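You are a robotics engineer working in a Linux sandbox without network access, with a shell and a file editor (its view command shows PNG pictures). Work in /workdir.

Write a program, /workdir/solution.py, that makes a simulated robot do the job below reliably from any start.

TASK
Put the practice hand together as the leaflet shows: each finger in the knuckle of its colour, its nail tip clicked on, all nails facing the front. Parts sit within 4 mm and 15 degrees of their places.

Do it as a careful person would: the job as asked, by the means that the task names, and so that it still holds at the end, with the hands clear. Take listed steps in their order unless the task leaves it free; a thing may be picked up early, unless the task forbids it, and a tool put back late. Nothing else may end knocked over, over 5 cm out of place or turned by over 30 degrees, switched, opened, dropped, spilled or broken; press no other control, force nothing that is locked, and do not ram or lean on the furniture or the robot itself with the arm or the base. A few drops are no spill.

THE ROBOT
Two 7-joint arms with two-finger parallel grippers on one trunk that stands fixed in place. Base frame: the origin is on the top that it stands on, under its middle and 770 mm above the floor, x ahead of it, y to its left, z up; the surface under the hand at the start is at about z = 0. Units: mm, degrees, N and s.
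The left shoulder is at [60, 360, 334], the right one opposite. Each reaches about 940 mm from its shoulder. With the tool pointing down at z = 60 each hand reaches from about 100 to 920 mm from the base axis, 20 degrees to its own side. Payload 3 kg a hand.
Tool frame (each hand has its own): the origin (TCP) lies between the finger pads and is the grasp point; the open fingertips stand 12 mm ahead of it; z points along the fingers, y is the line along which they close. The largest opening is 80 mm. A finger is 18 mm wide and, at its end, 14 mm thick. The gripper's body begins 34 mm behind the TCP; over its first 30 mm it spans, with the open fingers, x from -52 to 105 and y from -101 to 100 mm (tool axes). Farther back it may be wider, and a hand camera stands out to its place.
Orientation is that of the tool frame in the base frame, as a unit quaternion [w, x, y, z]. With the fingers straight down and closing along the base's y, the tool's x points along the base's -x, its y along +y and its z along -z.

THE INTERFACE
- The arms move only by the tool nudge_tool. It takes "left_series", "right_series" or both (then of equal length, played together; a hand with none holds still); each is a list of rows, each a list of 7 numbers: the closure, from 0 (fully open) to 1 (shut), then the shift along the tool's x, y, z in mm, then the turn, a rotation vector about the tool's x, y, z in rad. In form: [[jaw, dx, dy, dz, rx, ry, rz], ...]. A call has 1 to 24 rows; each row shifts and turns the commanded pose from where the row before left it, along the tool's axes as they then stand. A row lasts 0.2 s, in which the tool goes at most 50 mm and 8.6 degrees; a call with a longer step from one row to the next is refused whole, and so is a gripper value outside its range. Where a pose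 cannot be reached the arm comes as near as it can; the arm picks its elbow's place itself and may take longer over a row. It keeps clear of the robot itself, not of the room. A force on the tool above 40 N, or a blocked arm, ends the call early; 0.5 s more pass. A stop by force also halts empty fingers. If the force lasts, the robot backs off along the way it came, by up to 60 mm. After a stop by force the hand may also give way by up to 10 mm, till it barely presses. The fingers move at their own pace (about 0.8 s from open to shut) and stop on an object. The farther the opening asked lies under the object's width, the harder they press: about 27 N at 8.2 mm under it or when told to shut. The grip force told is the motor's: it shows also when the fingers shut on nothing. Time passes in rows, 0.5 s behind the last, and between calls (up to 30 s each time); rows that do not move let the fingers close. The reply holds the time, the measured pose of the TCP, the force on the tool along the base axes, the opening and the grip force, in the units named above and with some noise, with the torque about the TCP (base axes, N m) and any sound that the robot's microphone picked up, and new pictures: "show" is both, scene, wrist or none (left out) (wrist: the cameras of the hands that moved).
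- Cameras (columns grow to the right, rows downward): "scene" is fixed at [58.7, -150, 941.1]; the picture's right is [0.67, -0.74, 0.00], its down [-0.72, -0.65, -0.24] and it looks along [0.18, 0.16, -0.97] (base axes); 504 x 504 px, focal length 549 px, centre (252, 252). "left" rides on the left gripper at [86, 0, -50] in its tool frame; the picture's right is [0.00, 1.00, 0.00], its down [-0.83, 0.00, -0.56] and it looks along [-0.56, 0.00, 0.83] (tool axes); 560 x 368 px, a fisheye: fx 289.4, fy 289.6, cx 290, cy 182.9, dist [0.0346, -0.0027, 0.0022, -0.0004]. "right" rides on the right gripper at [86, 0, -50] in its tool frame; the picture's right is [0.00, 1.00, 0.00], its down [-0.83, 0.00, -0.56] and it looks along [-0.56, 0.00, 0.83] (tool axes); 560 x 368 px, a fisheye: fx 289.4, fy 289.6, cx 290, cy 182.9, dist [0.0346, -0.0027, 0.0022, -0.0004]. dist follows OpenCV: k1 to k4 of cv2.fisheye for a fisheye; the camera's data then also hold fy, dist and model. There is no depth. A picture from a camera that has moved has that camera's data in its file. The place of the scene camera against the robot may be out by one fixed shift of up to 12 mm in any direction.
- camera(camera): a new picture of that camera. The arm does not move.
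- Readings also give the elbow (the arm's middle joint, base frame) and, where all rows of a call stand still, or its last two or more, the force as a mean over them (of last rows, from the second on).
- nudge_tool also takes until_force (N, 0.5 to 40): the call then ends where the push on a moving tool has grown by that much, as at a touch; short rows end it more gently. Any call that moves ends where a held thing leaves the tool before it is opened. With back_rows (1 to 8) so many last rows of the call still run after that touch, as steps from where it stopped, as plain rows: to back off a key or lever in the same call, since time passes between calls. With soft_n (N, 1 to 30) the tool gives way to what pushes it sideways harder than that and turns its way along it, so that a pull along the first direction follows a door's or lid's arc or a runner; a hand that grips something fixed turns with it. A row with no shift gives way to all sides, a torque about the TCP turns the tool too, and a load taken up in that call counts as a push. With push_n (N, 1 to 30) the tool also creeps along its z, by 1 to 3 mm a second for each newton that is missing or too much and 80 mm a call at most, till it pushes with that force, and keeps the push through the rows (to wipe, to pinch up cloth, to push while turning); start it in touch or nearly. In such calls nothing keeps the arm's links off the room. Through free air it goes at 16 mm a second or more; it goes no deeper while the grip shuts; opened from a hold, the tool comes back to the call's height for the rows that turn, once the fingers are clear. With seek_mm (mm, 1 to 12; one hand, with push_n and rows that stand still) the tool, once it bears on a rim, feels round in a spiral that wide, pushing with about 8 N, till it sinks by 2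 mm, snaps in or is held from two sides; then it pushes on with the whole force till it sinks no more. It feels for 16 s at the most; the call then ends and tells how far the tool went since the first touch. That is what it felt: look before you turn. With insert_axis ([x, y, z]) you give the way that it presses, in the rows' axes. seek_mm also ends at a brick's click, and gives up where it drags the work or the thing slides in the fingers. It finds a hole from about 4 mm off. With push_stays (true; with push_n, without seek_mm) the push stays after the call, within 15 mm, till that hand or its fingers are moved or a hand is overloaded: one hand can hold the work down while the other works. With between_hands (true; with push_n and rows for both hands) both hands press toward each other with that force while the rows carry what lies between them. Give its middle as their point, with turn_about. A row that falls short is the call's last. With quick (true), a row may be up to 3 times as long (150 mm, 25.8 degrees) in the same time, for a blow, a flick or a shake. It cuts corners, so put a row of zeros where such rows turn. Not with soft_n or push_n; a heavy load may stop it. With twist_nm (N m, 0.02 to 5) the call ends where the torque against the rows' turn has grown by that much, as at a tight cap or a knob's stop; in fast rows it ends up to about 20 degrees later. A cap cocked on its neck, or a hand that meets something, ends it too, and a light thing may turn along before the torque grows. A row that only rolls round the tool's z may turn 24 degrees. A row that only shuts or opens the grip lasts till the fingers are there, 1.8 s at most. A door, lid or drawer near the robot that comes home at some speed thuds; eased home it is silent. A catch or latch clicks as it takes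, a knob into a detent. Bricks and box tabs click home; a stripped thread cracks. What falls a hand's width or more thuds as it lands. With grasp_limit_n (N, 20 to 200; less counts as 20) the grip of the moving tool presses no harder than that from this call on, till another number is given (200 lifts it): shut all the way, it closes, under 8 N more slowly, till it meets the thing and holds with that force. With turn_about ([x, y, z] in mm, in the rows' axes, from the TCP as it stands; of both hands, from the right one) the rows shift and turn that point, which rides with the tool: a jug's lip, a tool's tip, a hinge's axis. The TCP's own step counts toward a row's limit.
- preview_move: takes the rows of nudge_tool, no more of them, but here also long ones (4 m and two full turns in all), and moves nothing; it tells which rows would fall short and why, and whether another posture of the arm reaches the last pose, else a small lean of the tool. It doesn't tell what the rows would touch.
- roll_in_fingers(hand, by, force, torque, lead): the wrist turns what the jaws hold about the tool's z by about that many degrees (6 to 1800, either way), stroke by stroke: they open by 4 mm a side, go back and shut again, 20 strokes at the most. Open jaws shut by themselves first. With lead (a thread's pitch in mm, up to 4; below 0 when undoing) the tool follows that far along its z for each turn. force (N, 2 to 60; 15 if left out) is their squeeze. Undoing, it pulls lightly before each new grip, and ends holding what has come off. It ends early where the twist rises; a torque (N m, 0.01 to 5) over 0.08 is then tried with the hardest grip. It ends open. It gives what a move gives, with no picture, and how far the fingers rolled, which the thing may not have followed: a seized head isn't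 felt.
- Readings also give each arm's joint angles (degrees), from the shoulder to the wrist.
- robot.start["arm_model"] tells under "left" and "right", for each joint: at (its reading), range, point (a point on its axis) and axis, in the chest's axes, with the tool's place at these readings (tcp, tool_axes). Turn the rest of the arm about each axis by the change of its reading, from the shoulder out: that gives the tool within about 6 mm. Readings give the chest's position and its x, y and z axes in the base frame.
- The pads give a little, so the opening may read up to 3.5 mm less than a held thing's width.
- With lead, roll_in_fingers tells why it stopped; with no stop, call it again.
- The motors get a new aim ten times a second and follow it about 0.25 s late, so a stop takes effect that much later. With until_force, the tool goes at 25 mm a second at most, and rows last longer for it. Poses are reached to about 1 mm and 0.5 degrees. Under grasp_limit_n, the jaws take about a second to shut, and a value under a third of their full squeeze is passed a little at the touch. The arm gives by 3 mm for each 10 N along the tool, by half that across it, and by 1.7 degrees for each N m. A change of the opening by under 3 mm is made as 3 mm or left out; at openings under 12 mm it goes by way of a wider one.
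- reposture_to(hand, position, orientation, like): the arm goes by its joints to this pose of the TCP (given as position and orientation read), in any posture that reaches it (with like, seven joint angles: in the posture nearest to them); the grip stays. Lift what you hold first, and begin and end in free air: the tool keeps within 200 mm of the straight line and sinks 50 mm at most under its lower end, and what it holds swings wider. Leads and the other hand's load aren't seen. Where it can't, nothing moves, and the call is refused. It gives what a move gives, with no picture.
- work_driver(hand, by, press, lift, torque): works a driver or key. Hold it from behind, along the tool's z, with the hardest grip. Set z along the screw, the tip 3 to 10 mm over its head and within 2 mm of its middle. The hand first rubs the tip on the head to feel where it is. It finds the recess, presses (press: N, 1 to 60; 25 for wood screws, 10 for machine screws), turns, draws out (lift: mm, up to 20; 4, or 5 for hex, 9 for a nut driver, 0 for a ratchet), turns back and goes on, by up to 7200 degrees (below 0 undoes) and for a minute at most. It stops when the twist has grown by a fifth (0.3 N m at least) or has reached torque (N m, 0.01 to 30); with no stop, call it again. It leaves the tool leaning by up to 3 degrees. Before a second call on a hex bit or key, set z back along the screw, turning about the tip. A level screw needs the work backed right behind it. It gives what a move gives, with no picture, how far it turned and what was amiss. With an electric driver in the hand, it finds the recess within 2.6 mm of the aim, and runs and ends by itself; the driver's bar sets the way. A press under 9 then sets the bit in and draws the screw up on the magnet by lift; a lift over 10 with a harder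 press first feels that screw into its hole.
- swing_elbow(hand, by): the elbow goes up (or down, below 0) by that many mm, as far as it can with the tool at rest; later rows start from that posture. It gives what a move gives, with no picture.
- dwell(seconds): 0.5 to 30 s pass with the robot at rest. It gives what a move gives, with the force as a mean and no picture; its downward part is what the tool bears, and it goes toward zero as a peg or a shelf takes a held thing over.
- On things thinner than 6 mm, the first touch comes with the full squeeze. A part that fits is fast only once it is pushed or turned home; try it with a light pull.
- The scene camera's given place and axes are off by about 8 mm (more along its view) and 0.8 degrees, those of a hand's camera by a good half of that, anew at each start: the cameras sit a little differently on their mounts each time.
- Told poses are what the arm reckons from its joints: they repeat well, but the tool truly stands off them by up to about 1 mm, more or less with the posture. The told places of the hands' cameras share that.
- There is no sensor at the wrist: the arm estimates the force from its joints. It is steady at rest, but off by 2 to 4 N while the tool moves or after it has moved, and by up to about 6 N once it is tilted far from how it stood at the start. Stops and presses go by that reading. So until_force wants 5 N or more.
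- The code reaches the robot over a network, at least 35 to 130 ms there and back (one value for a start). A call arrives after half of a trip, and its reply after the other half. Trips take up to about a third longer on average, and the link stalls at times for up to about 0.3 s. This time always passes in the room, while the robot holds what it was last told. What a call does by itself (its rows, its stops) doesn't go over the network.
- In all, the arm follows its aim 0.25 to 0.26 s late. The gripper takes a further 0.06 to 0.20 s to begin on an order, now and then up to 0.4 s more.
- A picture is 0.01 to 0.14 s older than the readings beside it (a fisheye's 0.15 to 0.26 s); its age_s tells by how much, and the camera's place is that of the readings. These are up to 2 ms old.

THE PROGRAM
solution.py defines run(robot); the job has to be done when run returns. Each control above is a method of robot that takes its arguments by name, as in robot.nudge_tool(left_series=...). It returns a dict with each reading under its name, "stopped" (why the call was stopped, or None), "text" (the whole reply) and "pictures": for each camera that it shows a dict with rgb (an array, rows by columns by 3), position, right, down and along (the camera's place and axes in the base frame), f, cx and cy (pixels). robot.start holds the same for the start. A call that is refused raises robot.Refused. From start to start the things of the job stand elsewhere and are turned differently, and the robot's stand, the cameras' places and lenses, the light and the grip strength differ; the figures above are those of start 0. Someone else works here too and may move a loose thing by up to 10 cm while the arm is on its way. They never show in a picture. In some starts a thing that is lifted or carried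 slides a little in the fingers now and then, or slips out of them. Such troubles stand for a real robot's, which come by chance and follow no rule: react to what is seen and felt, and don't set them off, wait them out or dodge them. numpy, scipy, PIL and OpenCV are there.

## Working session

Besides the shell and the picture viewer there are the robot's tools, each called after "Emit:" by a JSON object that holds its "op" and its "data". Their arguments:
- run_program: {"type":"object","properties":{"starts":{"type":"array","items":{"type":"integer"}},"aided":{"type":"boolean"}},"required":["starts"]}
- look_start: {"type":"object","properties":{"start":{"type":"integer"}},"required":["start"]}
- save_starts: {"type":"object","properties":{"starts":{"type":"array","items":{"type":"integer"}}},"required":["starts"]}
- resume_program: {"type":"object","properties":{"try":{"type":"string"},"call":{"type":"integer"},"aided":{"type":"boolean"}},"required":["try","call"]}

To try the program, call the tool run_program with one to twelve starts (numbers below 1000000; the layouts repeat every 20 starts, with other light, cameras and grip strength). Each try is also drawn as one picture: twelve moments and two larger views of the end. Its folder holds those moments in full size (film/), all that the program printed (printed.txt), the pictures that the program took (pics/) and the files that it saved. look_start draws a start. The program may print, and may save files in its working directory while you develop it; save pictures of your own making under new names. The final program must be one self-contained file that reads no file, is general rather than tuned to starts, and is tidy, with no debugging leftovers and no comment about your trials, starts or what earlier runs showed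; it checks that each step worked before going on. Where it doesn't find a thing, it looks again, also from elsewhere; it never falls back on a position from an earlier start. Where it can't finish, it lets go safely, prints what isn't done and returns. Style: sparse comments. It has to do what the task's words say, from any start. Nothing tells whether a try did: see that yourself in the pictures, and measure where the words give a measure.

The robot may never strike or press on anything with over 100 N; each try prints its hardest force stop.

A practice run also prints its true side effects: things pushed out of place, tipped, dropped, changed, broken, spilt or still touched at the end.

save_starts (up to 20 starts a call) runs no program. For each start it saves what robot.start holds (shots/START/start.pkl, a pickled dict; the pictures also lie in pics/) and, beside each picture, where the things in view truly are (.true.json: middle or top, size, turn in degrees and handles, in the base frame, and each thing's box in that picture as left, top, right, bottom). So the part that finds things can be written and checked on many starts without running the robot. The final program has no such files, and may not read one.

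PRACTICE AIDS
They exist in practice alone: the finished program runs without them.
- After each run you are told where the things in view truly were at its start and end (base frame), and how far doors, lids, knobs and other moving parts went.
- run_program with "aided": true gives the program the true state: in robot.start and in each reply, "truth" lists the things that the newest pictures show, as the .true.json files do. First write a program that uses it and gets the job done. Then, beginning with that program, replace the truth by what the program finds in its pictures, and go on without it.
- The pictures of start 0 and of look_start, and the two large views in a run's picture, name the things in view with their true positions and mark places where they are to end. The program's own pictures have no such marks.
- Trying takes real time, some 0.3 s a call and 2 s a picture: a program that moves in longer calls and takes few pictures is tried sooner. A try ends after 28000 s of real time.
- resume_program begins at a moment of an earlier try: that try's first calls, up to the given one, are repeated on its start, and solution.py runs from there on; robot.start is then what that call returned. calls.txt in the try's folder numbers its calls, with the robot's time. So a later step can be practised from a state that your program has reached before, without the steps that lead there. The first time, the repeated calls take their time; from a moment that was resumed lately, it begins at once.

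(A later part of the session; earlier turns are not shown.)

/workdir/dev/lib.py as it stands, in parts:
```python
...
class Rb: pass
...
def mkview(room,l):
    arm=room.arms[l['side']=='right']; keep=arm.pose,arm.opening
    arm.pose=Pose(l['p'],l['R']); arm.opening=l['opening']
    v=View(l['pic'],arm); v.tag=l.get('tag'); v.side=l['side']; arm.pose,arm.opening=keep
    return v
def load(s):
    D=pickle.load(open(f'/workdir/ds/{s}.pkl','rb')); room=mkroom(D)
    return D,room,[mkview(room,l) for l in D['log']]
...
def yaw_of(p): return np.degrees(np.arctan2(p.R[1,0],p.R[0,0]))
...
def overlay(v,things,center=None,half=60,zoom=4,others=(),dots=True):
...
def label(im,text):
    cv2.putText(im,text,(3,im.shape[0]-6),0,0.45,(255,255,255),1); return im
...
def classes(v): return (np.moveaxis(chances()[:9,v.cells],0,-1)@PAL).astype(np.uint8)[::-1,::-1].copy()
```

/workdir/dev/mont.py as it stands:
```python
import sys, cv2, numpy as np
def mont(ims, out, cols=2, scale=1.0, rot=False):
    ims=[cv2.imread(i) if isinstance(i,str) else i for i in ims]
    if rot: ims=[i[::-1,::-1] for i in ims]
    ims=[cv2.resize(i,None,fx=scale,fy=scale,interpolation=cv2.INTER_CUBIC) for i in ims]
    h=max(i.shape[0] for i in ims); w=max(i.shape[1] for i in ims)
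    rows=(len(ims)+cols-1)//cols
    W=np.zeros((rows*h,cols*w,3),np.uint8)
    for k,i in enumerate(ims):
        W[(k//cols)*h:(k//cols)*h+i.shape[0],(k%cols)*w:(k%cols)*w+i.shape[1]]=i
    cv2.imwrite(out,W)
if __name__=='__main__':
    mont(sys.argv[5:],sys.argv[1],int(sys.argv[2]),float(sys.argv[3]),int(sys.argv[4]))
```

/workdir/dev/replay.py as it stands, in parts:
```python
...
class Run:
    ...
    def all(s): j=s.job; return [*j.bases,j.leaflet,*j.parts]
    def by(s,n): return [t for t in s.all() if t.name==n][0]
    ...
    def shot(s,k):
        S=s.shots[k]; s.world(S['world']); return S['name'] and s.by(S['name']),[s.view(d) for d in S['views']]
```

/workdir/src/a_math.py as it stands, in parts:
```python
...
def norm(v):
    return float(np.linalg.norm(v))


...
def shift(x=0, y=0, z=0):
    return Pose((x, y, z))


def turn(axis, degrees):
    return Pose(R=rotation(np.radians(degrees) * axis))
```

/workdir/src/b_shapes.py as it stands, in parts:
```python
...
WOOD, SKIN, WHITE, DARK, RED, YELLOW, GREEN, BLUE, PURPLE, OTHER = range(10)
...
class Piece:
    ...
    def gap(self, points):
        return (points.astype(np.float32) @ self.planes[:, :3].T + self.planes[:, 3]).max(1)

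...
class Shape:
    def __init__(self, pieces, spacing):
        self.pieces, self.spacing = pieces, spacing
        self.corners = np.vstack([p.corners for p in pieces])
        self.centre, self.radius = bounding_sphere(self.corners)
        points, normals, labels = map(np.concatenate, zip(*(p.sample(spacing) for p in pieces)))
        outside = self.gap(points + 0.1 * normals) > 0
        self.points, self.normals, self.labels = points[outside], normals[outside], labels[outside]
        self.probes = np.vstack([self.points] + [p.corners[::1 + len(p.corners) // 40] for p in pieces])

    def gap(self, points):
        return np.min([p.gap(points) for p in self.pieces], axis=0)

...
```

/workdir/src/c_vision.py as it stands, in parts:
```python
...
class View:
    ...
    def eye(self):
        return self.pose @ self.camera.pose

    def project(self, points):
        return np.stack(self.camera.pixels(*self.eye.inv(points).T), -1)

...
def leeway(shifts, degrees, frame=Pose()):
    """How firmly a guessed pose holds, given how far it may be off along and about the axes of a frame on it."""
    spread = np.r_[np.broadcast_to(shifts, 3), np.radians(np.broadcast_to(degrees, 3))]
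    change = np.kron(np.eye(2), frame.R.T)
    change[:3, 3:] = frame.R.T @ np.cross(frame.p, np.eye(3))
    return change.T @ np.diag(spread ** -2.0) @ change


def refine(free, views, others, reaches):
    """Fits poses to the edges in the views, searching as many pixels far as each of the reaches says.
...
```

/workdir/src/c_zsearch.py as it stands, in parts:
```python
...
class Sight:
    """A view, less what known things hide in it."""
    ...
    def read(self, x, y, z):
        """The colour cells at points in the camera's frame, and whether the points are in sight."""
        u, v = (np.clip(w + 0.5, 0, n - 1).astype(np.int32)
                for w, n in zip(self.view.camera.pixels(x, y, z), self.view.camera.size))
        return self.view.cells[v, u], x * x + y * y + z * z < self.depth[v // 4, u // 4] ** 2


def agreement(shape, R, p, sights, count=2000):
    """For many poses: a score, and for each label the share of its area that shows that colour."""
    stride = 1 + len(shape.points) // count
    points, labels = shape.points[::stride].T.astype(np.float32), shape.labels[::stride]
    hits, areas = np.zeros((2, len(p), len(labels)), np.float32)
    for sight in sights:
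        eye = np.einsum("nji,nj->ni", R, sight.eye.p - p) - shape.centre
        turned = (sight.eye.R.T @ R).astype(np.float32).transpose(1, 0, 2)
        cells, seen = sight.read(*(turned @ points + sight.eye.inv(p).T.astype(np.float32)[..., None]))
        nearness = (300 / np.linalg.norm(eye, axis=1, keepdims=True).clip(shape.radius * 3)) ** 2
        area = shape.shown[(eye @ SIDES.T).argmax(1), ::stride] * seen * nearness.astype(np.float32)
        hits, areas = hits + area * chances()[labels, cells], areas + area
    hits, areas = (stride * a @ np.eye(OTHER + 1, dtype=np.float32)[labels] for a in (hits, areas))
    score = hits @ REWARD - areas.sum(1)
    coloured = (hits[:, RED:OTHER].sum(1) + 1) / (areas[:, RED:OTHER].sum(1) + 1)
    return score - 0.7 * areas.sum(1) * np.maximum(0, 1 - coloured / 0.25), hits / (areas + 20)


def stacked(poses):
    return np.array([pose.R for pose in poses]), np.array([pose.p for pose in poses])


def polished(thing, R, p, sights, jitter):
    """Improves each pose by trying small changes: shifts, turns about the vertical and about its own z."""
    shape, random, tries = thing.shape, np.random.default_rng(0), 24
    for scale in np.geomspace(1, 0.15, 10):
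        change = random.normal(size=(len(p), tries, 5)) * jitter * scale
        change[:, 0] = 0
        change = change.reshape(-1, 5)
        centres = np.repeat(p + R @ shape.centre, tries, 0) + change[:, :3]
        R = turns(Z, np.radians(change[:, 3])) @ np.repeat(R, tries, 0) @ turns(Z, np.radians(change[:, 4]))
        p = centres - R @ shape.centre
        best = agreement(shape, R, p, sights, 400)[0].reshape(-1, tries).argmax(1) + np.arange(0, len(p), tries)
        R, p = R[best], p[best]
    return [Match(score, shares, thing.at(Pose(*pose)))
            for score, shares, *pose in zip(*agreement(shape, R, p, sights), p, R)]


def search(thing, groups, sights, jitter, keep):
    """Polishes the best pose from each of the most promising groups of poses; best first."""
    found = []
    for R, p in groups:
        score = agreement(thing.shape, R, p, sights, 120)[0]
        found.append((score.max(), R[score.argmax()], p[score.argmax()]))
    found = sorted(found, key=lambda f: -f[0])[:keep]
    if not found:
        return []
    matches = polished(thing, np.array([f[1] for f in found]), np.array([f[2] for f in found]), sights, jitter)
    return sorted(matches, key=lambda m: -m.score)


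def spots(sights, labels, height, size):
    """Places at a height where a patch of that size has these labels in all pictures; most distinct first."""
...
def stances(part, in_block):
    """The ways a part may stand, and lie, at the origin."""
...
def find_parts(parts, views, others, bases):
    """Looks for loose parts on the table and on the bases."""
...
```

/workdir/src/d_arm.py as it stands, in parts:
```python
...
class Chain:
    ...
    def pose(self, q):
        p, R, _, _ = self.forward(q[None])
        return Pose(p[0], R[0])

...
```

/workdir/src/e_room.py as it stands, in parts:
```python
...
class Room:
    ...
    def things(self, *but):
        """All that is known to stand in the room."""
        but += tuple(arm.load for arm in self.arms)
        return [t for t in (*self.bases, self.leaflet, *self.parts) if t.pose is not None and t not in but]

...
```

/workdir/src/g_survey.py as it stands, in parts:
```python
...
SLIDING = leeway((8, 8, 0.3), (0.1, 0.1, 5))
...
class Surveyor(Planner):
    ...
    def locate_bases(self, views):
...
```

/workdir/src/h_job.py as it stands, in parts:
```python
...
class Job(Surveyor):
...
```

View /workdir/v/a.png

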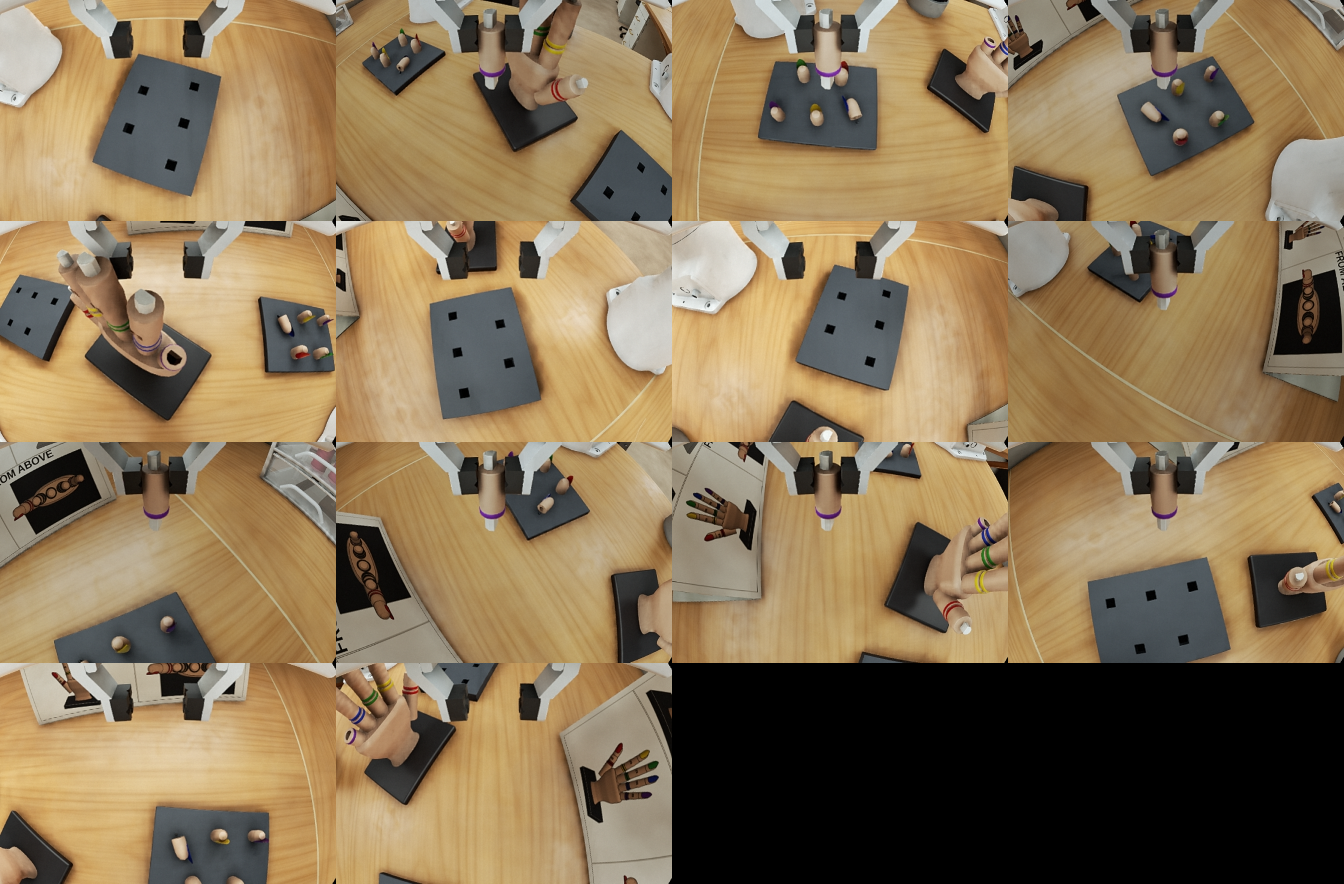

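```bash
cd /workdir; python3 dev/mont.py v/a.png 4 0.6 1 $(ls runs/025_start3/pics/15[0-9][0-9]_*.png); ls runs/025_start3/pics/15[0-9][0-9]_*.png | xargs -n1 basename | tr '\n' ' '; python3 - <<'E'
import json,glob
for f in sorted(glob.glob('/workdir/runs/025_start3/pics/15*.json')):
    d=json.load(open(f)); print(f[-16:],{k:d[k] for k in d if k in('position','time_s')})
E
```

```text
1501_right.png 1504_right.png 1509_right.png 1517_left.png 1526_left.png 1531_left.png 1538_right.png 1543_right.png 1546_right.png 1550_right.png 1559_right.png 1568_left.png /1501_right.json {'position': [464.3, 220.8, 241.8]}
/1504_right.json {'position': [464.2, 401.0, 241.8]}
/1509_right.json {'position': [265.8, 288.3, 212.4]}
s/1517_left.json {'position': [315.8, -292.7, 215.6]}
s/1526_left.json {'position': [227.4, -250.9, 245.2]}
s/1531_left.json {'position': [236.8, -111.6, 244.6]}
/1538_right.json {'position': [274.4, -2.1, 241.5]}
/1543_right.json {'position': [116.0, -41.1, 241.2]}
/1546_right.json {'position': [189.0, 94.9, 241.9]}
s/154_right.json {'position': [176.3, -63.4, 215.4]}
/1550_right.json {'position': [116.9, 222.5, 242.8]}
/1559_right.json {'position': [313.8, 286.1, 211.4]}
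s/1568_left.json {'position': [302.0, 155.9, 299.4]}
s/158_right.json {'position': [175.1, -65.0, 232.5]}
```

View /workdir/v/a.png

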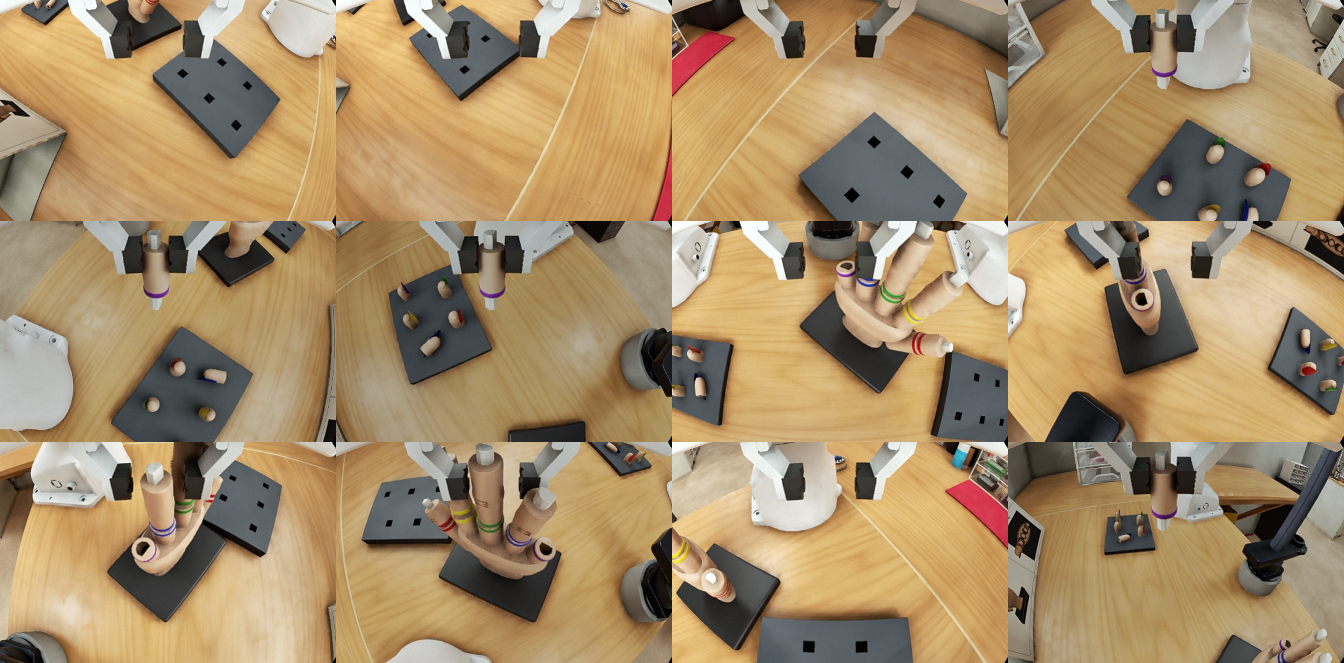

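```bash
cd /workdir
cat > dev/t49.py <<'E'
from replay import *
import json
# first-stage base finding on all datasets
def cases():
    for n in ('025_start1','025_start3','025_start7','025_start15'):
        r=Run(n); s=int(n.split('start')[1])%20
        for k,S in enumerate(r.shots):
            if S['tag']=='survey':
                _,views=r.shot(k)
                far=[v for v in views if v.eye.p[2]>325][:6]
                yield '%s#%d'%(n,k),s,r.job,far
    for s in range(20):
        D,room,views=load(s); rb=Rb(); rb.start=D['start']; j=Job(rb)
        views=[mkview(j,l) for l in D['log']]
        yield 'ds%d'%s,s,j,[v for v in views if v.eye.p[2]>325][:6]
def truth(s):
    return {t['name']:t for t in json.load(open(f'/workdir/shots/{s}/pics/000_scene.true.json'))['things']}
if __name__=='__main__':
  for i,(name,s,j,far) in enumerate(cases()):
    if i%2!=int(sys.argv[1]): continue
    for a in j.arms: a.camera.pose=a.camera.told
    for t in j.things(): t.pose=None
    t0=time.time(); ok=j.locate_bases(far); T=truth(s); out=''
    if ok:
        for b,m in zip(j.bases,(360,180,180)):
            if b.name in T:
                d=norm(b.pose.p[:2]-T[b.name]['centre'][:2]); e=(yaw_of(b.pose)-T[b.name]['yaw']+m/2)%m-m/2
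                out+=' %4.0f/%4.0f%s'%(d,e,'*' if d>9 or abs(e)>4 else ' ')
    print(name,len(far),ok,out,'%.0fs'%(time.time()-t0),flush=True)
E
cd dev; (python3 t49.py 0 > /tmp/a0 2>&1 &  python3 t49.py 1 > /tmp/a1 2>&1; wait); cat /tmp/a0 /tmp/a1 | sort | column -c 160
```

```text
bash: column: command not found
```

```bash
cat /tmp/a0 /tmp/a1 | sort | paste - - 
```

```text
025_start1#0 6 False  1s	025_start1#120 5 True     2/   0     1/   0    17/ -36* 1s
025_start1#70 6 True     0/  -0     1/   0    12/ -62* 2s	025_start1#96 6 True     1/  -0     1/   0     6/ -68* 2s
025_start15#0 6 True     1/  -1     4/ -60*    1/   0  2s	025_start15#133 6 True     2/  -1     0/   0    11/ -43* 2s
025_start15#186 6 True     4/  -1     1/   0     7/ -66* 2s	025_start15#190 6 True     3/  -1     1/   0     2/   0  2s
025_start15#59 6 True     1/  -1     1/   0     5/  -5* 2s	025_start15#85 6 True     2/  -1     1/   0     1/   0  2s
025_start3#0 6 True     0/   0     1/  -0     1/  -0  2s	025_start3#119 6 True     1/   0     1/  -0    11/ -10* 2s
025_start3#142 6 True     4/-179*    1/  -0     1/  -0  2s	025_start3#49 6 True     0/   0     0/  -0     1/  -0  2s
025_start3#52 6 True     0/   0     1/  -0     1/  -0  2s	025_start3#56 6 True     0/   0     1/  -0     1/  -0  2s
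025_start3#93 6 True     2/   0     0/  -0     1/  -0  2s	025_start7#0 6 True     1/ 180*    1/  -0     6/ -60* 2s
025_start7#105 6 True     3/  -0     1/  -0     1/  -0  2s	025_start7#156 6 True     4/  -0     1/  -0     1/  -0  2s
025_start7#160 6 True     4/  -0     1/  -0     5/ -64* 2s	025_start7#190 6 True     6/  -0     1/  -0     0/  -0  2s
025_start7#193 6 True     5/  -0     1/  -0     0/  -0  2s	025_start7#218 6 True     6/  -0     1/  -0     0/  -0  2s
025_start7#23 6 True     0/  -0     1/  -0     1/  -0  2s	025_start7#81 6 True     2/  -0     1/  -0     1/  -0  2s
ds0 2 True     5/  -0     6/   1     4/   0  1s	ds1 2 True     5/  -0     4/   0     7/  -0  1s
ds10 2 True     9/ 179*    5/   0  1s	ds11 2 True     6/   0     7/   0  1s
ds12 2 True   472/ -87*    4/   0     5/   1  1s	ds13 2 True     3/   0    29/  89* 1s
ds14 2 False  0s	ds15 2 True     3/  -1     4/   0     3/   0  1s
ds16 2 True     5/  -0     6/  -0  1s	ds17 2 True     5/  -0     7/  -1  1s
ds18 2 True     3/  -0     4/  -0     4/  -0  1s	ds19 2 True    29/  37*  460/   2*  459/  -0* 1s
ds2 2 True    20/  41*    4/  -0     7/  -0  1s	ds3 2 True     3/-179*    3/   0     3/   0  1s
ds4 2 True    23/  17* 1s	ds5 2 True     7/  -0     7/  -1  1s
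ds6 2 True     4/  -0     5/   0    13/ -27* 1s	ds7 1 True    15/ 179*    5/ -24*   12/  -1* 1s
ds8 2 True     4/   0     3/  -0     4/  -0  1s	ds9 2 True     1/  -0   464/ -24* 1s
```

```bash
cd /workdir/dev; cat > t50.py <<'E'
from t49 import *
want=sys.argv[1:]
for name,s,j,far in cases():
    if name not in want: continue
    want.remove(name)
    for a in j.arms: a.camera.pose=a.camera.told
    T=truth(s); sights=[Sight(v,[]) for v in far]
    print(name,spots(sights,[DARK,SKIN],15,100)[:7,:2].tolist(),[T[b.name]['centre'][:2] for b in j.bases])
    for b in j.bases:
        P=shift(*T[b.name]['centre'][:2])@turn(Z,T[b.name]['yaw'])
        for c in (120,400,2000):
            sc=agreement(b.shape,*stacked([P@turn(Z,a) for a in range(0,360,20)]),sights,c)[0]
            print('  ',b.name[:8],c,len(b.shape.points),(sc/1000).round().astype(int))
    if not want: break
E
python3 t50.py 025_start1#0 025_start1#70 025_start3#142 025_start7#0
```

```text
025_start1#0 [[309.0, 240.0], [258.0, -204.0], [558.0, -234.0], [237.0, -21.0], [558.0, 18.0], [90.0, 354.0], [90.0, -357.0]] [[244.0, -8.0], [301.0, 230.0], [259.0, -221.0]]
   practice 120 4071 [-15 -24 -19  -9  -2 -39 -40 -31 -21 -12 -25 -31 -33 -39 -40 -39 -37  -8]
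   practice 400 4071 [ -9 -29 -39 -40 -37 -39 -21 -18 -21 -23 -32 -39 -39 -40 -39 -23 -21 -20]
   practice 2000 4071 [  1 -18 -29 -30 -34 -37 -33 -28 -23 -17 -26 -34 -35 -36 -38 -34 -29 -17]
   finger b 120 878 [18 17 14 13 12 11 12 12 15 19 18 14 12 11 10 11 13 13]
   finger b 400 878 [21 15 10 13 10 10 11 13 14 21 15 12  9 10 10 11 12 15]
   finger b 2000 878 [19 14 11 11 10 10 11 11 14 19 14 12 11 10  9 11 12 14]
   nail tip 120 803 [22 13  2  4 10 14 14 11 13 18  9  4 10 13 20 21 17 15]
   nail tip 400 803 [19 15 11 11  9 10  9 11 14 20 16 11 11 12 11  9  9 14]
   nail tip 2000 803 [19 14 10 10  9 10 11 10 13 19 13 10 10  9 10 11 11 14]
025_start1#70 [[306.0, 249.0], [255.0, -210.0], [558.0, -243.0], [249.0, -24.0], [558.0, 63.0], [558.0, -27.0], [90.0, 351.0]] [[244.0, -8.0], [301.0, 230.0], [259.0, -221.0]]
   practice 120 4071 [-21 -22 -32 -32 -41 -42 -41 -42 -30 -18 -29 -32 -44 -46 -43 -18  -1   9]
   practice 400 4071 [ -9 -26 -34 -40 -50 -44 -23 -26 -25 -25 -37 -42 -48 -45 -44 -31 -26 -16]
   practice 2000 4071 [ -2 -16 -26 -38 -41 -42 -36 -35 -29 -21 -32 -36 -41 -44 -41 -36 -33 -24]
   finger b 120 878 [28 25 24 22 18 21 19 21 23 26 26 23 21 20 20 21 22 25]
   finger b 400 878 [30 24 22 19 19 19 18 19 21 28 25 21 20 21 18 18 20 23]
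   finger b 2000 878 [28 23 20 19 18 18 18 19 23 28 23 20 19 19 18 18 20 23]
   nail tip 120 803 [20 11  4  4 10 16 16 11 14 22  8  0  7  8 17 22 17 13]
   nail tip 400 803 [20 17 11 10  9  9  9 11 16 23 17 11 12 11 10  8 10 13]
   nail tip 2000 803 [21 15 11 10  8  9 11 11 14 21 14 10 10  9  9 10 11 14]
025_start3#142 [[318.0, 246.0], [264.0, -258.0], [558.0, -9.0], [258.0, 30.0], [90.0, 348.0], [90.0, -351.0]] [[243.0, 23.0], [318.0, 243.0], [269.0, -251.0]]
   practice 120 4071 [-15  12   8   4 -32 -29 -32 -31 -21  -9 -20 -26 -33 -35 -32 -35 -32 -16]
   practice 400 4071 [ 17   4 -24 -31 -34 -30 -21 -25 -18 -14 -21 -31 -38 -41 -32 -24 -22  -4]
   practice 2000 4071 [ 17  -7 -23 -28 -32 -30 -29 -28 -23 -14 -19 -26 -31 -35 -32 -26 -26 -20]
   finger b 120 878 [25 22 18 18 17 17 15 20 23 26 23 19 18 18 18 18 20 22]
   finger b 400 878 [26 23 18 17 17 17 16 17 21 27 23 18 16 17 16 16 18 21]
   finger b 2000 878 [26 21 17 17 15 15 16 17 20 27 21 17 17 15 15 17 17 21]
   nail tip 120 803 [ 8  9  4  7  8 17 17 15 16 19 10  6  9 13 14 12  8  6]
   nail tip 400 803 [16 15 12  9  7  9 11 11 15 18 14 10 11  8  9  9 10 14]
   nail tip 2000 803 [17 13 10  9  7  8 10 10 14 18 13 10 10  8  8  9 11 14]
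025_start7#0 [[288.0, 249.0], [246.0, -258.0], [234.0, -12.0], [558.0, -339.0], [456.0, -66.0], [90.0, 357.0], [90.0, -348.0]] [[230.0, -21.0], [278.0, 236.0], [238.0, -242.0]]
   practice 120 4071 [ -9 -18 -17 -10 -30 -34 -33 -33 -19 -12 -19 -28 -24 -35 -36 -33 -29 -20]
   practice 400 4071 [ -3 -28 -37 -35 -32 -32 -21 -18 -19 -21 -26 -37 -35 -36 -34 -19 -17 -11]
   practice 2000 4071 [ -8 -17 -24 -27 -31 -34 -29 -26 -20 -13 -21 -30 -30 -33 -34 -30 -27 -19]
   finger b 120 878 [22 16 12 14 11  9 10 12 11 19 14 14 13  7 11 11 13 15]
   finger b 400 878 [22 17 12 10 10 11 12 13 14 22 17 12 12 12 12 10 11 17]
   finger b 2000 878 [20 15 11 13 10 11 12 11 14 21 15 11 12 10 10 12 12 14]
   nail tip 120 803 [17  5 -2  4  8 15 17 14 16 15  5  4  8  6 11 18 18 13]
   nail tip 400 803 [17 14 10  9  6  9  9 10 14 18 10  9 10  8  6  9  9 12]
   nail tip 2000 803 [17 12  9  8  7  8  9  9 13 17 12  9  8  7  8  8  9 13]
```

```bash
cd /workdir; python3 - <<'E'
import re
p='src/b_shapes.py'; s=open(p).read()
s=s.replace("""        outside = self.gap(points + 0.1 * normals) > 0
        self.points, self.normals, self.labels = points[outside], normals[outside], labels[outside]
""","""        order = cKDTree(points, leafsize=1).indices  # so that every n-th point is an even sample, too
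        outside = order[self.gap(points + 0.1 * normals)[order] > 0]
        self.points, self.normals, self.labels = points[outside], normals[outside], labels[outside]
""")
open(p,'w').write(s)
p='src/c_zsearch.py'; s=open(p).read()
s=s.replace("""def agreement(shape, R, p, sights, count=2000):""","""def agreement(shape, R, p, sights, stride=1):""")
s=s.replace("""    stride = 1 + len(shape.points) // count
""","")
s=s.replace("agreement(shape, R, p, sights, 400)","agreement(shape, R, p, sights, 2)").replace("agreement(thing.shape, R, p, sights, 120)","agreement(thing.shape, R, p, sights, 5)")
open(p,'w').write(s)
E
cd dev; sed -i 's/^    for s in range(20):/    for s in range(0):/' t49.py; (python3 t49.py 0 > /tmp/a0 2>&1 &  python3 t49.py 1 > /tmp/a1 2>&1; wait); cat /tmp/a0 /tmp/a1 | sort | paste - -; python3 - <<'E'
from lib import *
r=Rb(); r.start=pickle.load(open('/workdir/ds/0.pkl','rb'))['start']; j=Job(r)
print([len(t.shape.points) for t in j.parts+j.bases])
E
```

```text
025_start1#0 6 True     1/  -0     1/   0     1/  -0  3s	025_start1#120 5 True     2/  -0     1/   0     1/  -0  2s
025_start1#70 6 True     0/  -0     1/   0     0/  -0  3s	025_start1#96 6 True     1/  -0     1/   0     1/  -0  3s
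025_start15#0 6 True     1/  -1     1/   0     1/   0  3s	025_start15#133 6 True     2/  -1     1/   0     1/   0  2s
025_start15#186 6 True     4/  -1     1/   0     1/   0  2s	025_start15#190 6 True     3/  -1     1/   0     2/   0  2s
025_start15#59 6 True     1/  -1     1/   0     2/   0  3s	025_start15#85 6 True     2/  -1     1/   0     1/   0  2s
025_start3#0 6 True     0/   0     1/  -0     1/  -0  3s	025_start3#119 6 True     1/   0     1/  -0     1/  -0  2s
025_start3#142 6 True     4/   1     1/  -0     1/  -0  2s	025_start3#49 6 True     0/   0     0/  -0     1/  -0  3s
025_start3#52 6 True     0/   0     1/  -0     1/  -0  2s	025_start3#56 6 True     0/   0     1/  -0     1/  -0  2s
025_start3#93 6 True     2/   0     0/  -0     1/  -0  2s	025_start7#0 6 True     1/  -0     1/  -0     1/  -0  3s
025_start7#105 6 True     3/  -0     1/  -0     1/  -0  2s	025_start7#156 6 True     4/  -0     1/  -0     1/  -0  2s
025_start7#160 6 True     4/  -0     1/  -0     1/  -0  2s	025_start7#190 6 True     6/  -0     1/  -0     0/  -0  2s
025_start7#193 6 True     5/  -0     1/  -0     0/  -0  2s	025_start7#218 6 True     6/  -0     1/  -0     0/  -0  3s
025_start7#23 6 True     0/  -0     1/  -0     1/  -0  3s	025_start7#81 6 True     2/  -0     1/  -0     1/  -0  2s
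[736, 642, 631, 482, 487, 359, 332, 348, 306, 393, 4071, 878, 803]
```

```bash
cd /workdir/dev; cat t14.py; cat > t51.py <<'E'
from replay import *
i=0
for n in ('025_start1','025_start3','025_start7','025_start15'):
    r=Run(n); j=r.job
    for k,S in enumerate(r.shots):
        if S['tag']!='survey': continue
        i+=1
        if i%2!=int(sys.argv[1]): continue
        _,views=r.shot(k); old={p.name:p.pose and p.centre for p in j.parts}
        j.locate_bases([v for v in views if v.eye.p[2]>325][:6])
        free={**dict.fromkeys(j.bases,SLIDING),**{a.camera:leeway(4,.6) for a in j.arms}}
        refine(free,views[:14],j.things(*j.bases),(4,2))
        held=[a.load for a in j.arms]; loose=[p for p in j.parts if not p.seated and p not in held]
        out=''
        for m in (14,len(views)):
            t0=time.time(); poses=find_parts(loose,views[:m],j.things(*loose),j.bases); out+=' |%d %.0fs'%(m,time.time()-t0)
            for p in loose:
                c=poses[p.name](p.shape.centre) if p.name in poses else None
                if c is None or old[p.name] is None or norm(c-old[p.name])>6: out+=' %s:%s/%s'%(p.name.replace(' nail','').replace('finger','f'),None if c is None else c.round().astype(int),None if old[p.name] is None else old[p.name].round().astype(int))
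        print(n,k,out,flush=True)
E
(python3 t51.py 0 > /tmp/a0 2>&1 &  python3 t51.py 1 > /tmp/a1 2>&1; wait); cat /tmp/a0 /tmp/a1 | sort -k1,1 -k2,2n | cut -c1-330
```

```text
from t4 import *
import pickle,lib
def go(s):
    D,room,V=loadfit(s); T=D['truth']; t0=time.time()
    room.leaflet.pose=shift(*T['leaflet']['centre'][:2])@turn(Z,T['leaflet']['yaw'])@shift(y=-96.5)
    for p in room.parts: p.pose=None
    over=[v for v in V if v.tag=='over' or os.environ.get('ALL')]
    bases=[t for t in (room.hand,room.block,room.board) if t.pose is not None]
    M=find_parts(room.parts,over,room.things(),bases)
    out=[]
    for p in room.parts:
        if p.name not in M: out.append(p.name[:3]+' MISSING'); continue
        m=[m for m in lib.LAST if m.thing.pose is M[p.name]][0]; c=np.array(T[p.name]['centre']); e=norm(m.thing.centre-c)
        lying=m.thing.pose.R[2,2]<.5
        if e>4 or m.shares[SKIN]<.6 or m.shares[p.digit.colour]<.25: out.append('%s%s%s %d/%d%s'%(p.name[:2],'L' if lying else '',' BAD%d'%e if e>5 else '',100*m.shares[SKIN],100*m.shares[p.digit.colour],'/%d'%wrap(yaw_of(m.thing.pose)-T[p.name]['yaw']) if p.is_tip and not lying else ''))
    print(s,'%.1fs'%(time.time()-t0),' '.join(out),flush=True)
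    pickle.dump({n:(m.p,m.R) for n,m in M.items()},open(f'/workdir/ds/{s}_found.pkl','wb'))
for s in map(int,sys.argv[1:]): go(s)
025_start1 0  |14 7s middle f:[329 175  45]/[267 260  46] index f:None/[329 175  41] |22 10s
025_start1 70  |14 6s index f:None/None little tip:[ 292 -275   31]/[ 294 -277   24] |38 14s index f:None/None little tip:[ 292 -275   31]/[ 294 -277   24]
025_start1 96  |14 5s index f:None/None |37 12s index f:None/None
025_start1 120  |14 5s index f:None/None little f:None/[307 273  29] thumb f:[352 376  10]/[346 369  10] |38 13s index f:None/None little f:None/[307 273  29] thumb f:None/[346 369  10]
025_start15 0  |14 6s ring tip:None/None |40 15s ring tip:None/None
025_start15 59  |14 5s index f:None/None ring tip:[ 289 -120    9]/None little tip:[ 338 -301   21]/[ 288 -121    9] |38 12s index f:None/None ring tip:[ 288 -120   10]/None little tip:[ 338 -302   19]/[ 288 -121    9]
025_start15 85  |14 4s index f:[403  29   9]/None |39 12s index f:None/None
025_start15 133  |14 4s |20 5s index f:None/[401  29  11]
025_start15 186  |14 2s little f:None/[116 355  26] thumb tip:[ 241 -198   22]/[ 241 -196   14] |33 4s little f:None/[116 355  26] thumb tip:[ 240 -197   22]/[ 241 -196   14]
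025_start15 190  |14 2s little f:None/[255 -66 133] ring tip:None/[ 287 -121    9] little tip:[ 287 -121    9]/[250 -80 273] |33 5s little f:None/[255 -66 133] ring tip:None/[ 287 -121    9] little tip:[ 288 -121   10]/[250 -80 273]
025_start3 0  |14 6s |14 6s
025_start3 49  |14 6s index f:None/[267  55 150] |34 12s index f:None/[267  55 150]
025_start3 52  |14 5s index f:None/[267  55 146] |34 12s index f:None/[267  55 146]
025_start3 56  |14 5s index f:None/[472 211  34] |27 10s index f:None/[472 211  34]
025_start3 93  |14 5s little f:None/None |35 11s little f:None/None
025_start3 119  |14 4s |14 4s
025_start3 142  |14 4s |34 9s
025_start7 0  |14 7s |16 7s
025_start7 23  |14 6s middle f:None/None |40 15s middle f:None/None
025_start7 81  |14 5s thumb f:None/[170 171  24] |27 8s
025_start7 105  |14 5s middle f:None/[440 139  10] little f:None/[469 271  30] |23 8s
025_start7 156  |14 4s little f:None/[440 181  30] |19 6s
025_start7 160  |14 4s little f:None/[359 -85   9] thumb f:None/[170 171  24] |16 5s little f:None/[359 -85   9]
025_start7 190  |14 4s little f:None/[222 -55 134] |36 11s little f:[441 179  30]/[222 -55 134]
025_start7 193  |14 4s |21 6s
025_start7 218  |14 4s |14 4s
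```

```bash
cd /workdir/dev; cat > t52.py <<'E'
from replay import *
ims=[]
C=[('025_start1',70,(440,238,35)),('025_start15',0,(288,-121,9)),('025_start15',85,(403,29,9)),('025_start3',49,(472,211,34)),('025_start3',93,(441,181,9)),('025_start7',23,(440,139,10)),('025_start7',160,(359,-85,9))]
for n,k,c in C:
    r=Run(n); j=r.job; _,views=r.shot(k); c=np.array(c,float)
    vs=[v for v in views if (np.abs(v.project(c)-v.camera.size/2)<v.camera.size/2-20).all()]
    vs=sorted(vs,key=lambda v:norm(v.eye.p-c))
    for v in (vs[0],vs[1],vs[len(vs)//2],vs[-1]):
        im=overlay(v,[],c,40,2); keep=v.rgb; v.rgb=classes(v)[::-1,::-1,::-1].copy(); cl=overlay(v,[],c,40,2); v.rgb=keep
        ims+=[label(im,'%s %d/%d'%(n[9:],norm(v.eye.p-c),len(vs))),cl]
mont(ims,'/workdir/v/a.png',8)
E
python3 t52.py
```

```text
(no output)
```

View /workdir/v/a.png

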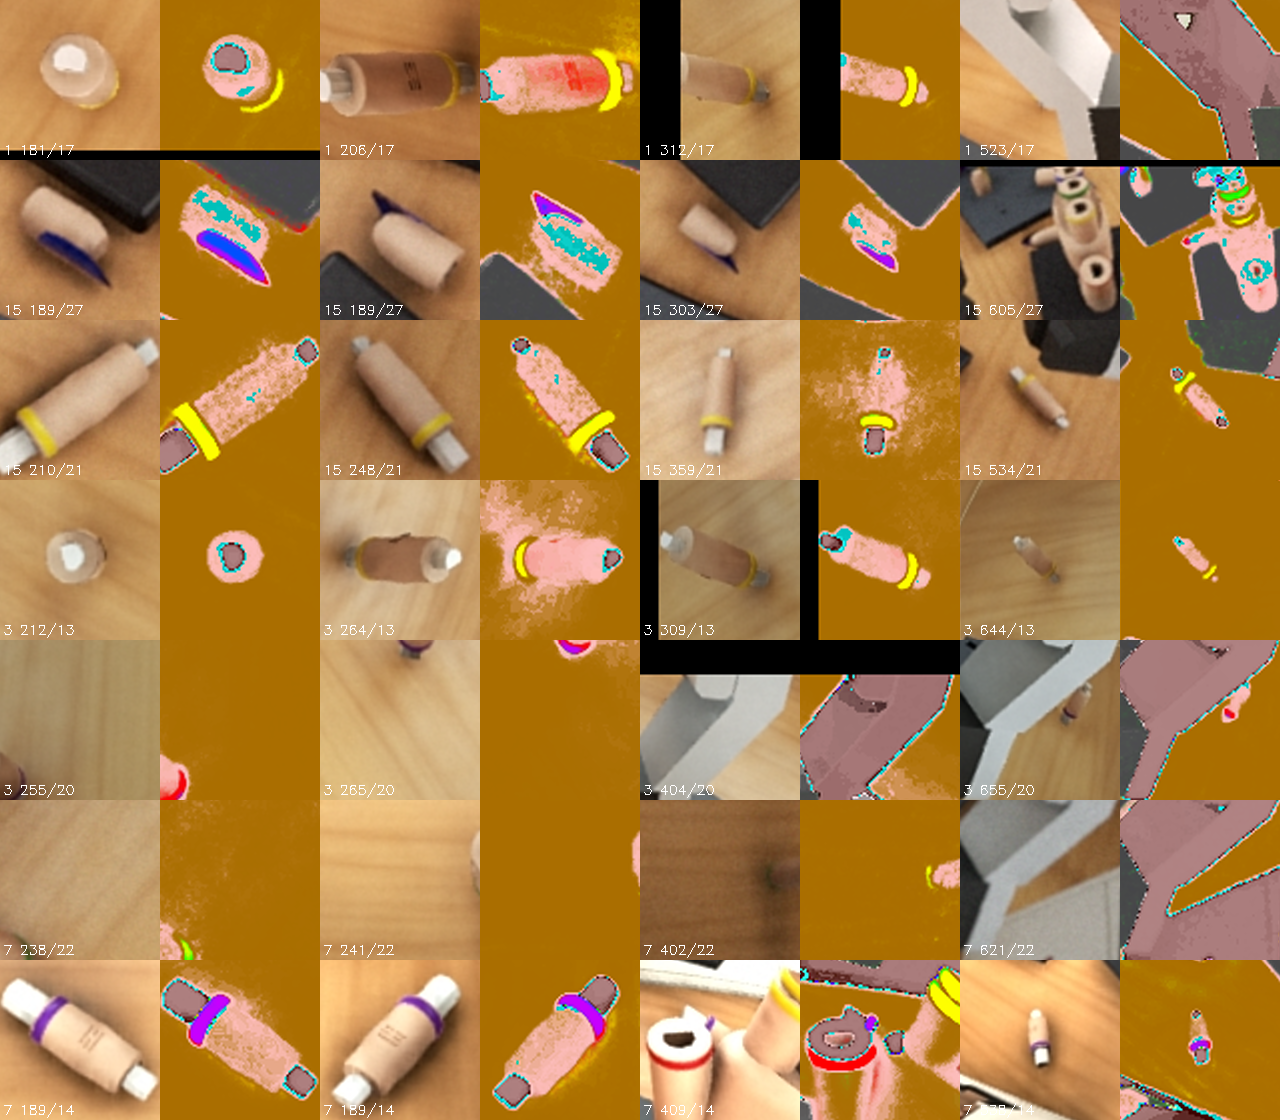

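```bash
cd /workdir/dev; cat > t53.py <<'E'
from replay import *
C=[('025_start1',70,(440,238,35),'index finger'),('025_start15',0,(288,-121,9),'ring nail tip'),('025_start15',85,(403,29,9),'index finger'),('025_start3',49,(472,211,34),'index finger'),('025_start3',93,(470,210,9),'little finger'),('025_start7',23,(440,180,10),'middle finger'),('025_start7',160,(359,-85,9),'little finger')]
for n,k,c,name in C:
    r=Run(n); j=r.job; _,views=r.shot(k); c=np.array(c,float); part=r.by(name)
    j.locate_bases([v for v in views if v.eye.p[2]>325][:6])
    held=[a.load for a in j.arms]; loose=[p for p in j.parts if not p.seated and p not in held]
    for m in (14,len(views)):
        sights=[Sight(v,j.things(*loose)) for v in views[:m]]
        out=''
        for h in (9,27):
            f=spots(sights,[SKIN,RED,YELLOW,GREEN,BLUE,PURPLE],h,16); d=np.linalg.norm((f-c)[:,:2],axis=1)
            out+=' h%d n%d rank%d d%.0f'%(h,len(f),d.argmin(),d.min())
        groups=[(R,p+np.r_[c[:2],0]) for R,p in stances(part,False)]
        ms=search(part,groups,sights,(2.5,2.5,.7,10,15),2)
        print(n,name,m,out,['%.0f sk%.2f c%.2f z%.1f'%(x.score,x.shares[SKIN],x.shares[part.digit.colour],x.thing.pose.R[2,2]) for x in ms],flush=True)
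E
python3 t53.py
```

```text
025_start1 index finger 14  h9 n42 rank18 d6 h27 n40 rank7 d5 ['502 sk0.54 c0.74 z1.0', '-2617 sk0.31 c0.31 z0.0']
025_start1 index finger 38  h9 n40 rank22 d5 h27 n33 rank8 d2 ['1331 sk0.55 c0.81 z1.0', '-9193 sk0.23 c0.25 z0.0']
025_start15 ring nail tip 14  h9 n48 rank0 d2 h27 n38 rank12 d3 ['2192 sk0.82 c0.30 z0.0', '61 sk0.69 c0.20 z1.0']
025_start15 ring nail tip 40  h9 n42 rank0 d2 h27 n35 rank20 d4 ['6754 sk0.80 c0.29 z0.0', '-685 sk0.67 c0.19 z1.0']
025_start15 index finger 14  h9 n50 rank2 d16 h27 n36 rank34 d15 ['3026 sk0.61 c0.83 z0.0', '-4740 sk0.42 c0.02 z1.0']
025_start15 index finger 39  h9 n49 rank2 d16 h27 n35 rank33 d4 ['8079 sk0.62 c0.83 z0.0', '-7347 sk0.37 c0.17 z1.0']
025_start3 index finger 14  h9 n47 rank20 d3 h27 n40 rank7 d1 ['488 sk0.64 c0.57 z1.0', '-936 sk0.32 c0.36 z0.0']
025_start3 index finger 34  h9 n40 rank12 d3 h27 n34 rank7 d1 ['2771 sk0.70 c0.64 z1.0', '-10119 sk0.40 c0.00 z0.0']
025_start3 little finger 14  h9 n50 rank0 d3 h27 n37 rank5 d2 ['484 sk0.68 c0.36 z1.0', '-1302 sk0.47 c0.17 z0.0']
025_start3 little finger 35  h9 n44 rank0 d3 h27 n32 rank6 d2 ['870 sk0.68 c0.30 z1.0', '-3252 sk0.51 c0.18 z0.0']
025_start7 middle finger 14  h9 n60 rank26 d2 h27 n35 rank14 d1 ['633 sk0.58 c0.33 z1.0', '-1859 sk0.35 c0.24 z0.0']
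025_start7 middle finger 40  h9 n65 rank5 d3 h27 n48 rank11 d1 ['3562 sk0.63 c0.37 z1.0', '-6211 sk0.38 c0.23 z0.0']
025_start7 little finger 14  h9 n56 rank1 d10 h27 n45 rank15 d8 ['5259 sk0.69 c0.74 z0.0', '-3680 sk0.43 c0.15 z1.0']
025_start7 little finger 16  h9 n58 rank0 d10 h27 n44 rank18 d8 ['5378 sk0.69 c0.74 z0.0', '-3861 sk0.38 c0.18 z1.0']
```

```bash
cd /workdir/dev; cat t16.py | head -20; sed -n 1,35p t4.py; python3 -c "import matplotlib; print(matplotlib.__version__)"
```

```text
from t4 import *
def loadfound(s):
    D,room,V=loadfit(s); T=D['truth']; F=pickle.load(open(f'/workdir/ds/{s}_found.pkl','rb'))
    room.leaflet.pose=shift(*T['leaflet']['centre'][:2])@turn(Z,T['leaflet']['yaw'])@shift(y=-96.5)
    for p in room.parts: p.pose=Pose(*F[p.name]) if p.name in F else None
    return D,room,V
if __name__=='__main__':
  ims=[]
  for s in range(20):
    D,room,V=loadfound(s); T=D['truth']; out=[]
    for p in room.tips:
        vs=[v for v in V if v.tag=='board'][-2:]
        y0=wrap(yaw_of(p.pose)-T[p.name]['yaw']); up=p.pose.R[2,2]>.5; P0=p.pose
        m=refine({p:leeway((3,3,.5),(1,1,15)) if up else leeway((3,3,1),(8,8,20),np.eye(3))},vs,room.things(p),(6,4,3,2))
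        out.append('%s %d>%d m%d'%(p.name[:2],y0,wrap(yaw_of(p.pose)-T[p.name]['yaw']),100*m) if up else '%sL m%d t%d'%(p.name[:2],100*m,np.degrees(np.arcsin(p.pose.R[2,2]))))
        if (s,p.name[:2]) in ((17,'th'),(2,'in'),(13,'ri'),(8,'th')): ims+=[overlay(v,[p],p.centre,40,4) for v in vs]; print(T[p.name])
    print(s,' | '.join(out))
  mont(ims,'/workdir/v/a.png',4,1)
from lib import *
def loadfit(s):
    D,room,V=load(s); F=pickle.load(open(f'/workdir/ds/{s}_fit.pkl','rb'))
    for t in [room.hand,room.block,room.board]+room.parts:
        if t.name in F['things']: t.pose=Pose(*F['things'][t.name])
    for a,c in zip(room.arms,F['cams']): a.camera.pose=Pose(*c)
    for v,c in zip(V,F['views']): v.pose=Pose(*c)
    return D,room,V
if __name__=='__main__':
  rng=np.random.default_rng(0); S=[]
  for s in range(20):
    D,room,V=loadfit(s); T=D['truth']
    pieces=[(p,t.pose) for t in room.things() for p in t.shape.pieces]; own=[t.name for t in room.things() for p in t.shape.pieces]
    G=np.stack(np.meshgrid(np.arange(560.),np.arange(368.)),-1).reshape(-1,2)
    for iv,v in enumerate(V):
        P=pieces+[(p,v.pose) for p in v.gripper.shape.pieces]
        first,mark,depth=v.cast(P,G); lab=np.zeros(len(G),int)
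        for i,(p,_) in enumerate(P):
            m=first==i
            lab[m]=np.array([q.label for q in (p,*p.marks)])[mark[m]]
            if i<len(own) and own[i]=='practice hand': lab[m]+=20
            if i<len(own) and own[i].endswith('finger') and p.label>=RED: lab[m]+=10
        r=v.rays(G); g=v.eye.p+r*(-v.eye.p[2]/np.minimum(r[:,2],-1e-3))[:,None]
        ok=(g[:,0]>170)&(g[:,0]<400)&(abs(g[:,1])<400); lab[(lab==0)&~ok]=-1
        for p in room.parts:
            if p.pose is None:
                c=np.array(T[p.name]['centre'])-v.eye.p; lab[(c@c-(r@c)**2<27**2)]=-1
        L=lab.reshape(368,560).astype(np.float32); k=np.ones((3,3)); pure=(cv2.erode(L,k)==cv2.dilate(L,k)).ravel()
        rgb=v.rgb.reshape(-1,3)
        small=cv2.medianBlur(cv2.resize(v.rgb,(140,92),interpolation=cv2.INTER_AREA),15); loc=cv2.resize(small,(560,368)).reshape(-1,3)
        for l in np.unique(lab):
            if l<0: continue
            i=np.flatnonzero((lab==l)&(pure|((l%10>=RED)&(l>10))))
            if len(i): i=rng.choice(i,min(len(i),300),replace=False); S.append(np.c_[np.full((len(i),3),(s,iv,l)),rgb[i],loc[i],G[i]])
  np.save('/workdir/ds/colours.npy',np.vstack(S))Traceback (most recent call last):
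  File "<string>", line 1, in <module>
    import matplotlib; print(matplotlib.__version__)
    ^^^^^^^^^^^^^^^^^
ModuleNotFoundError: No module named 'matplotlib'
```

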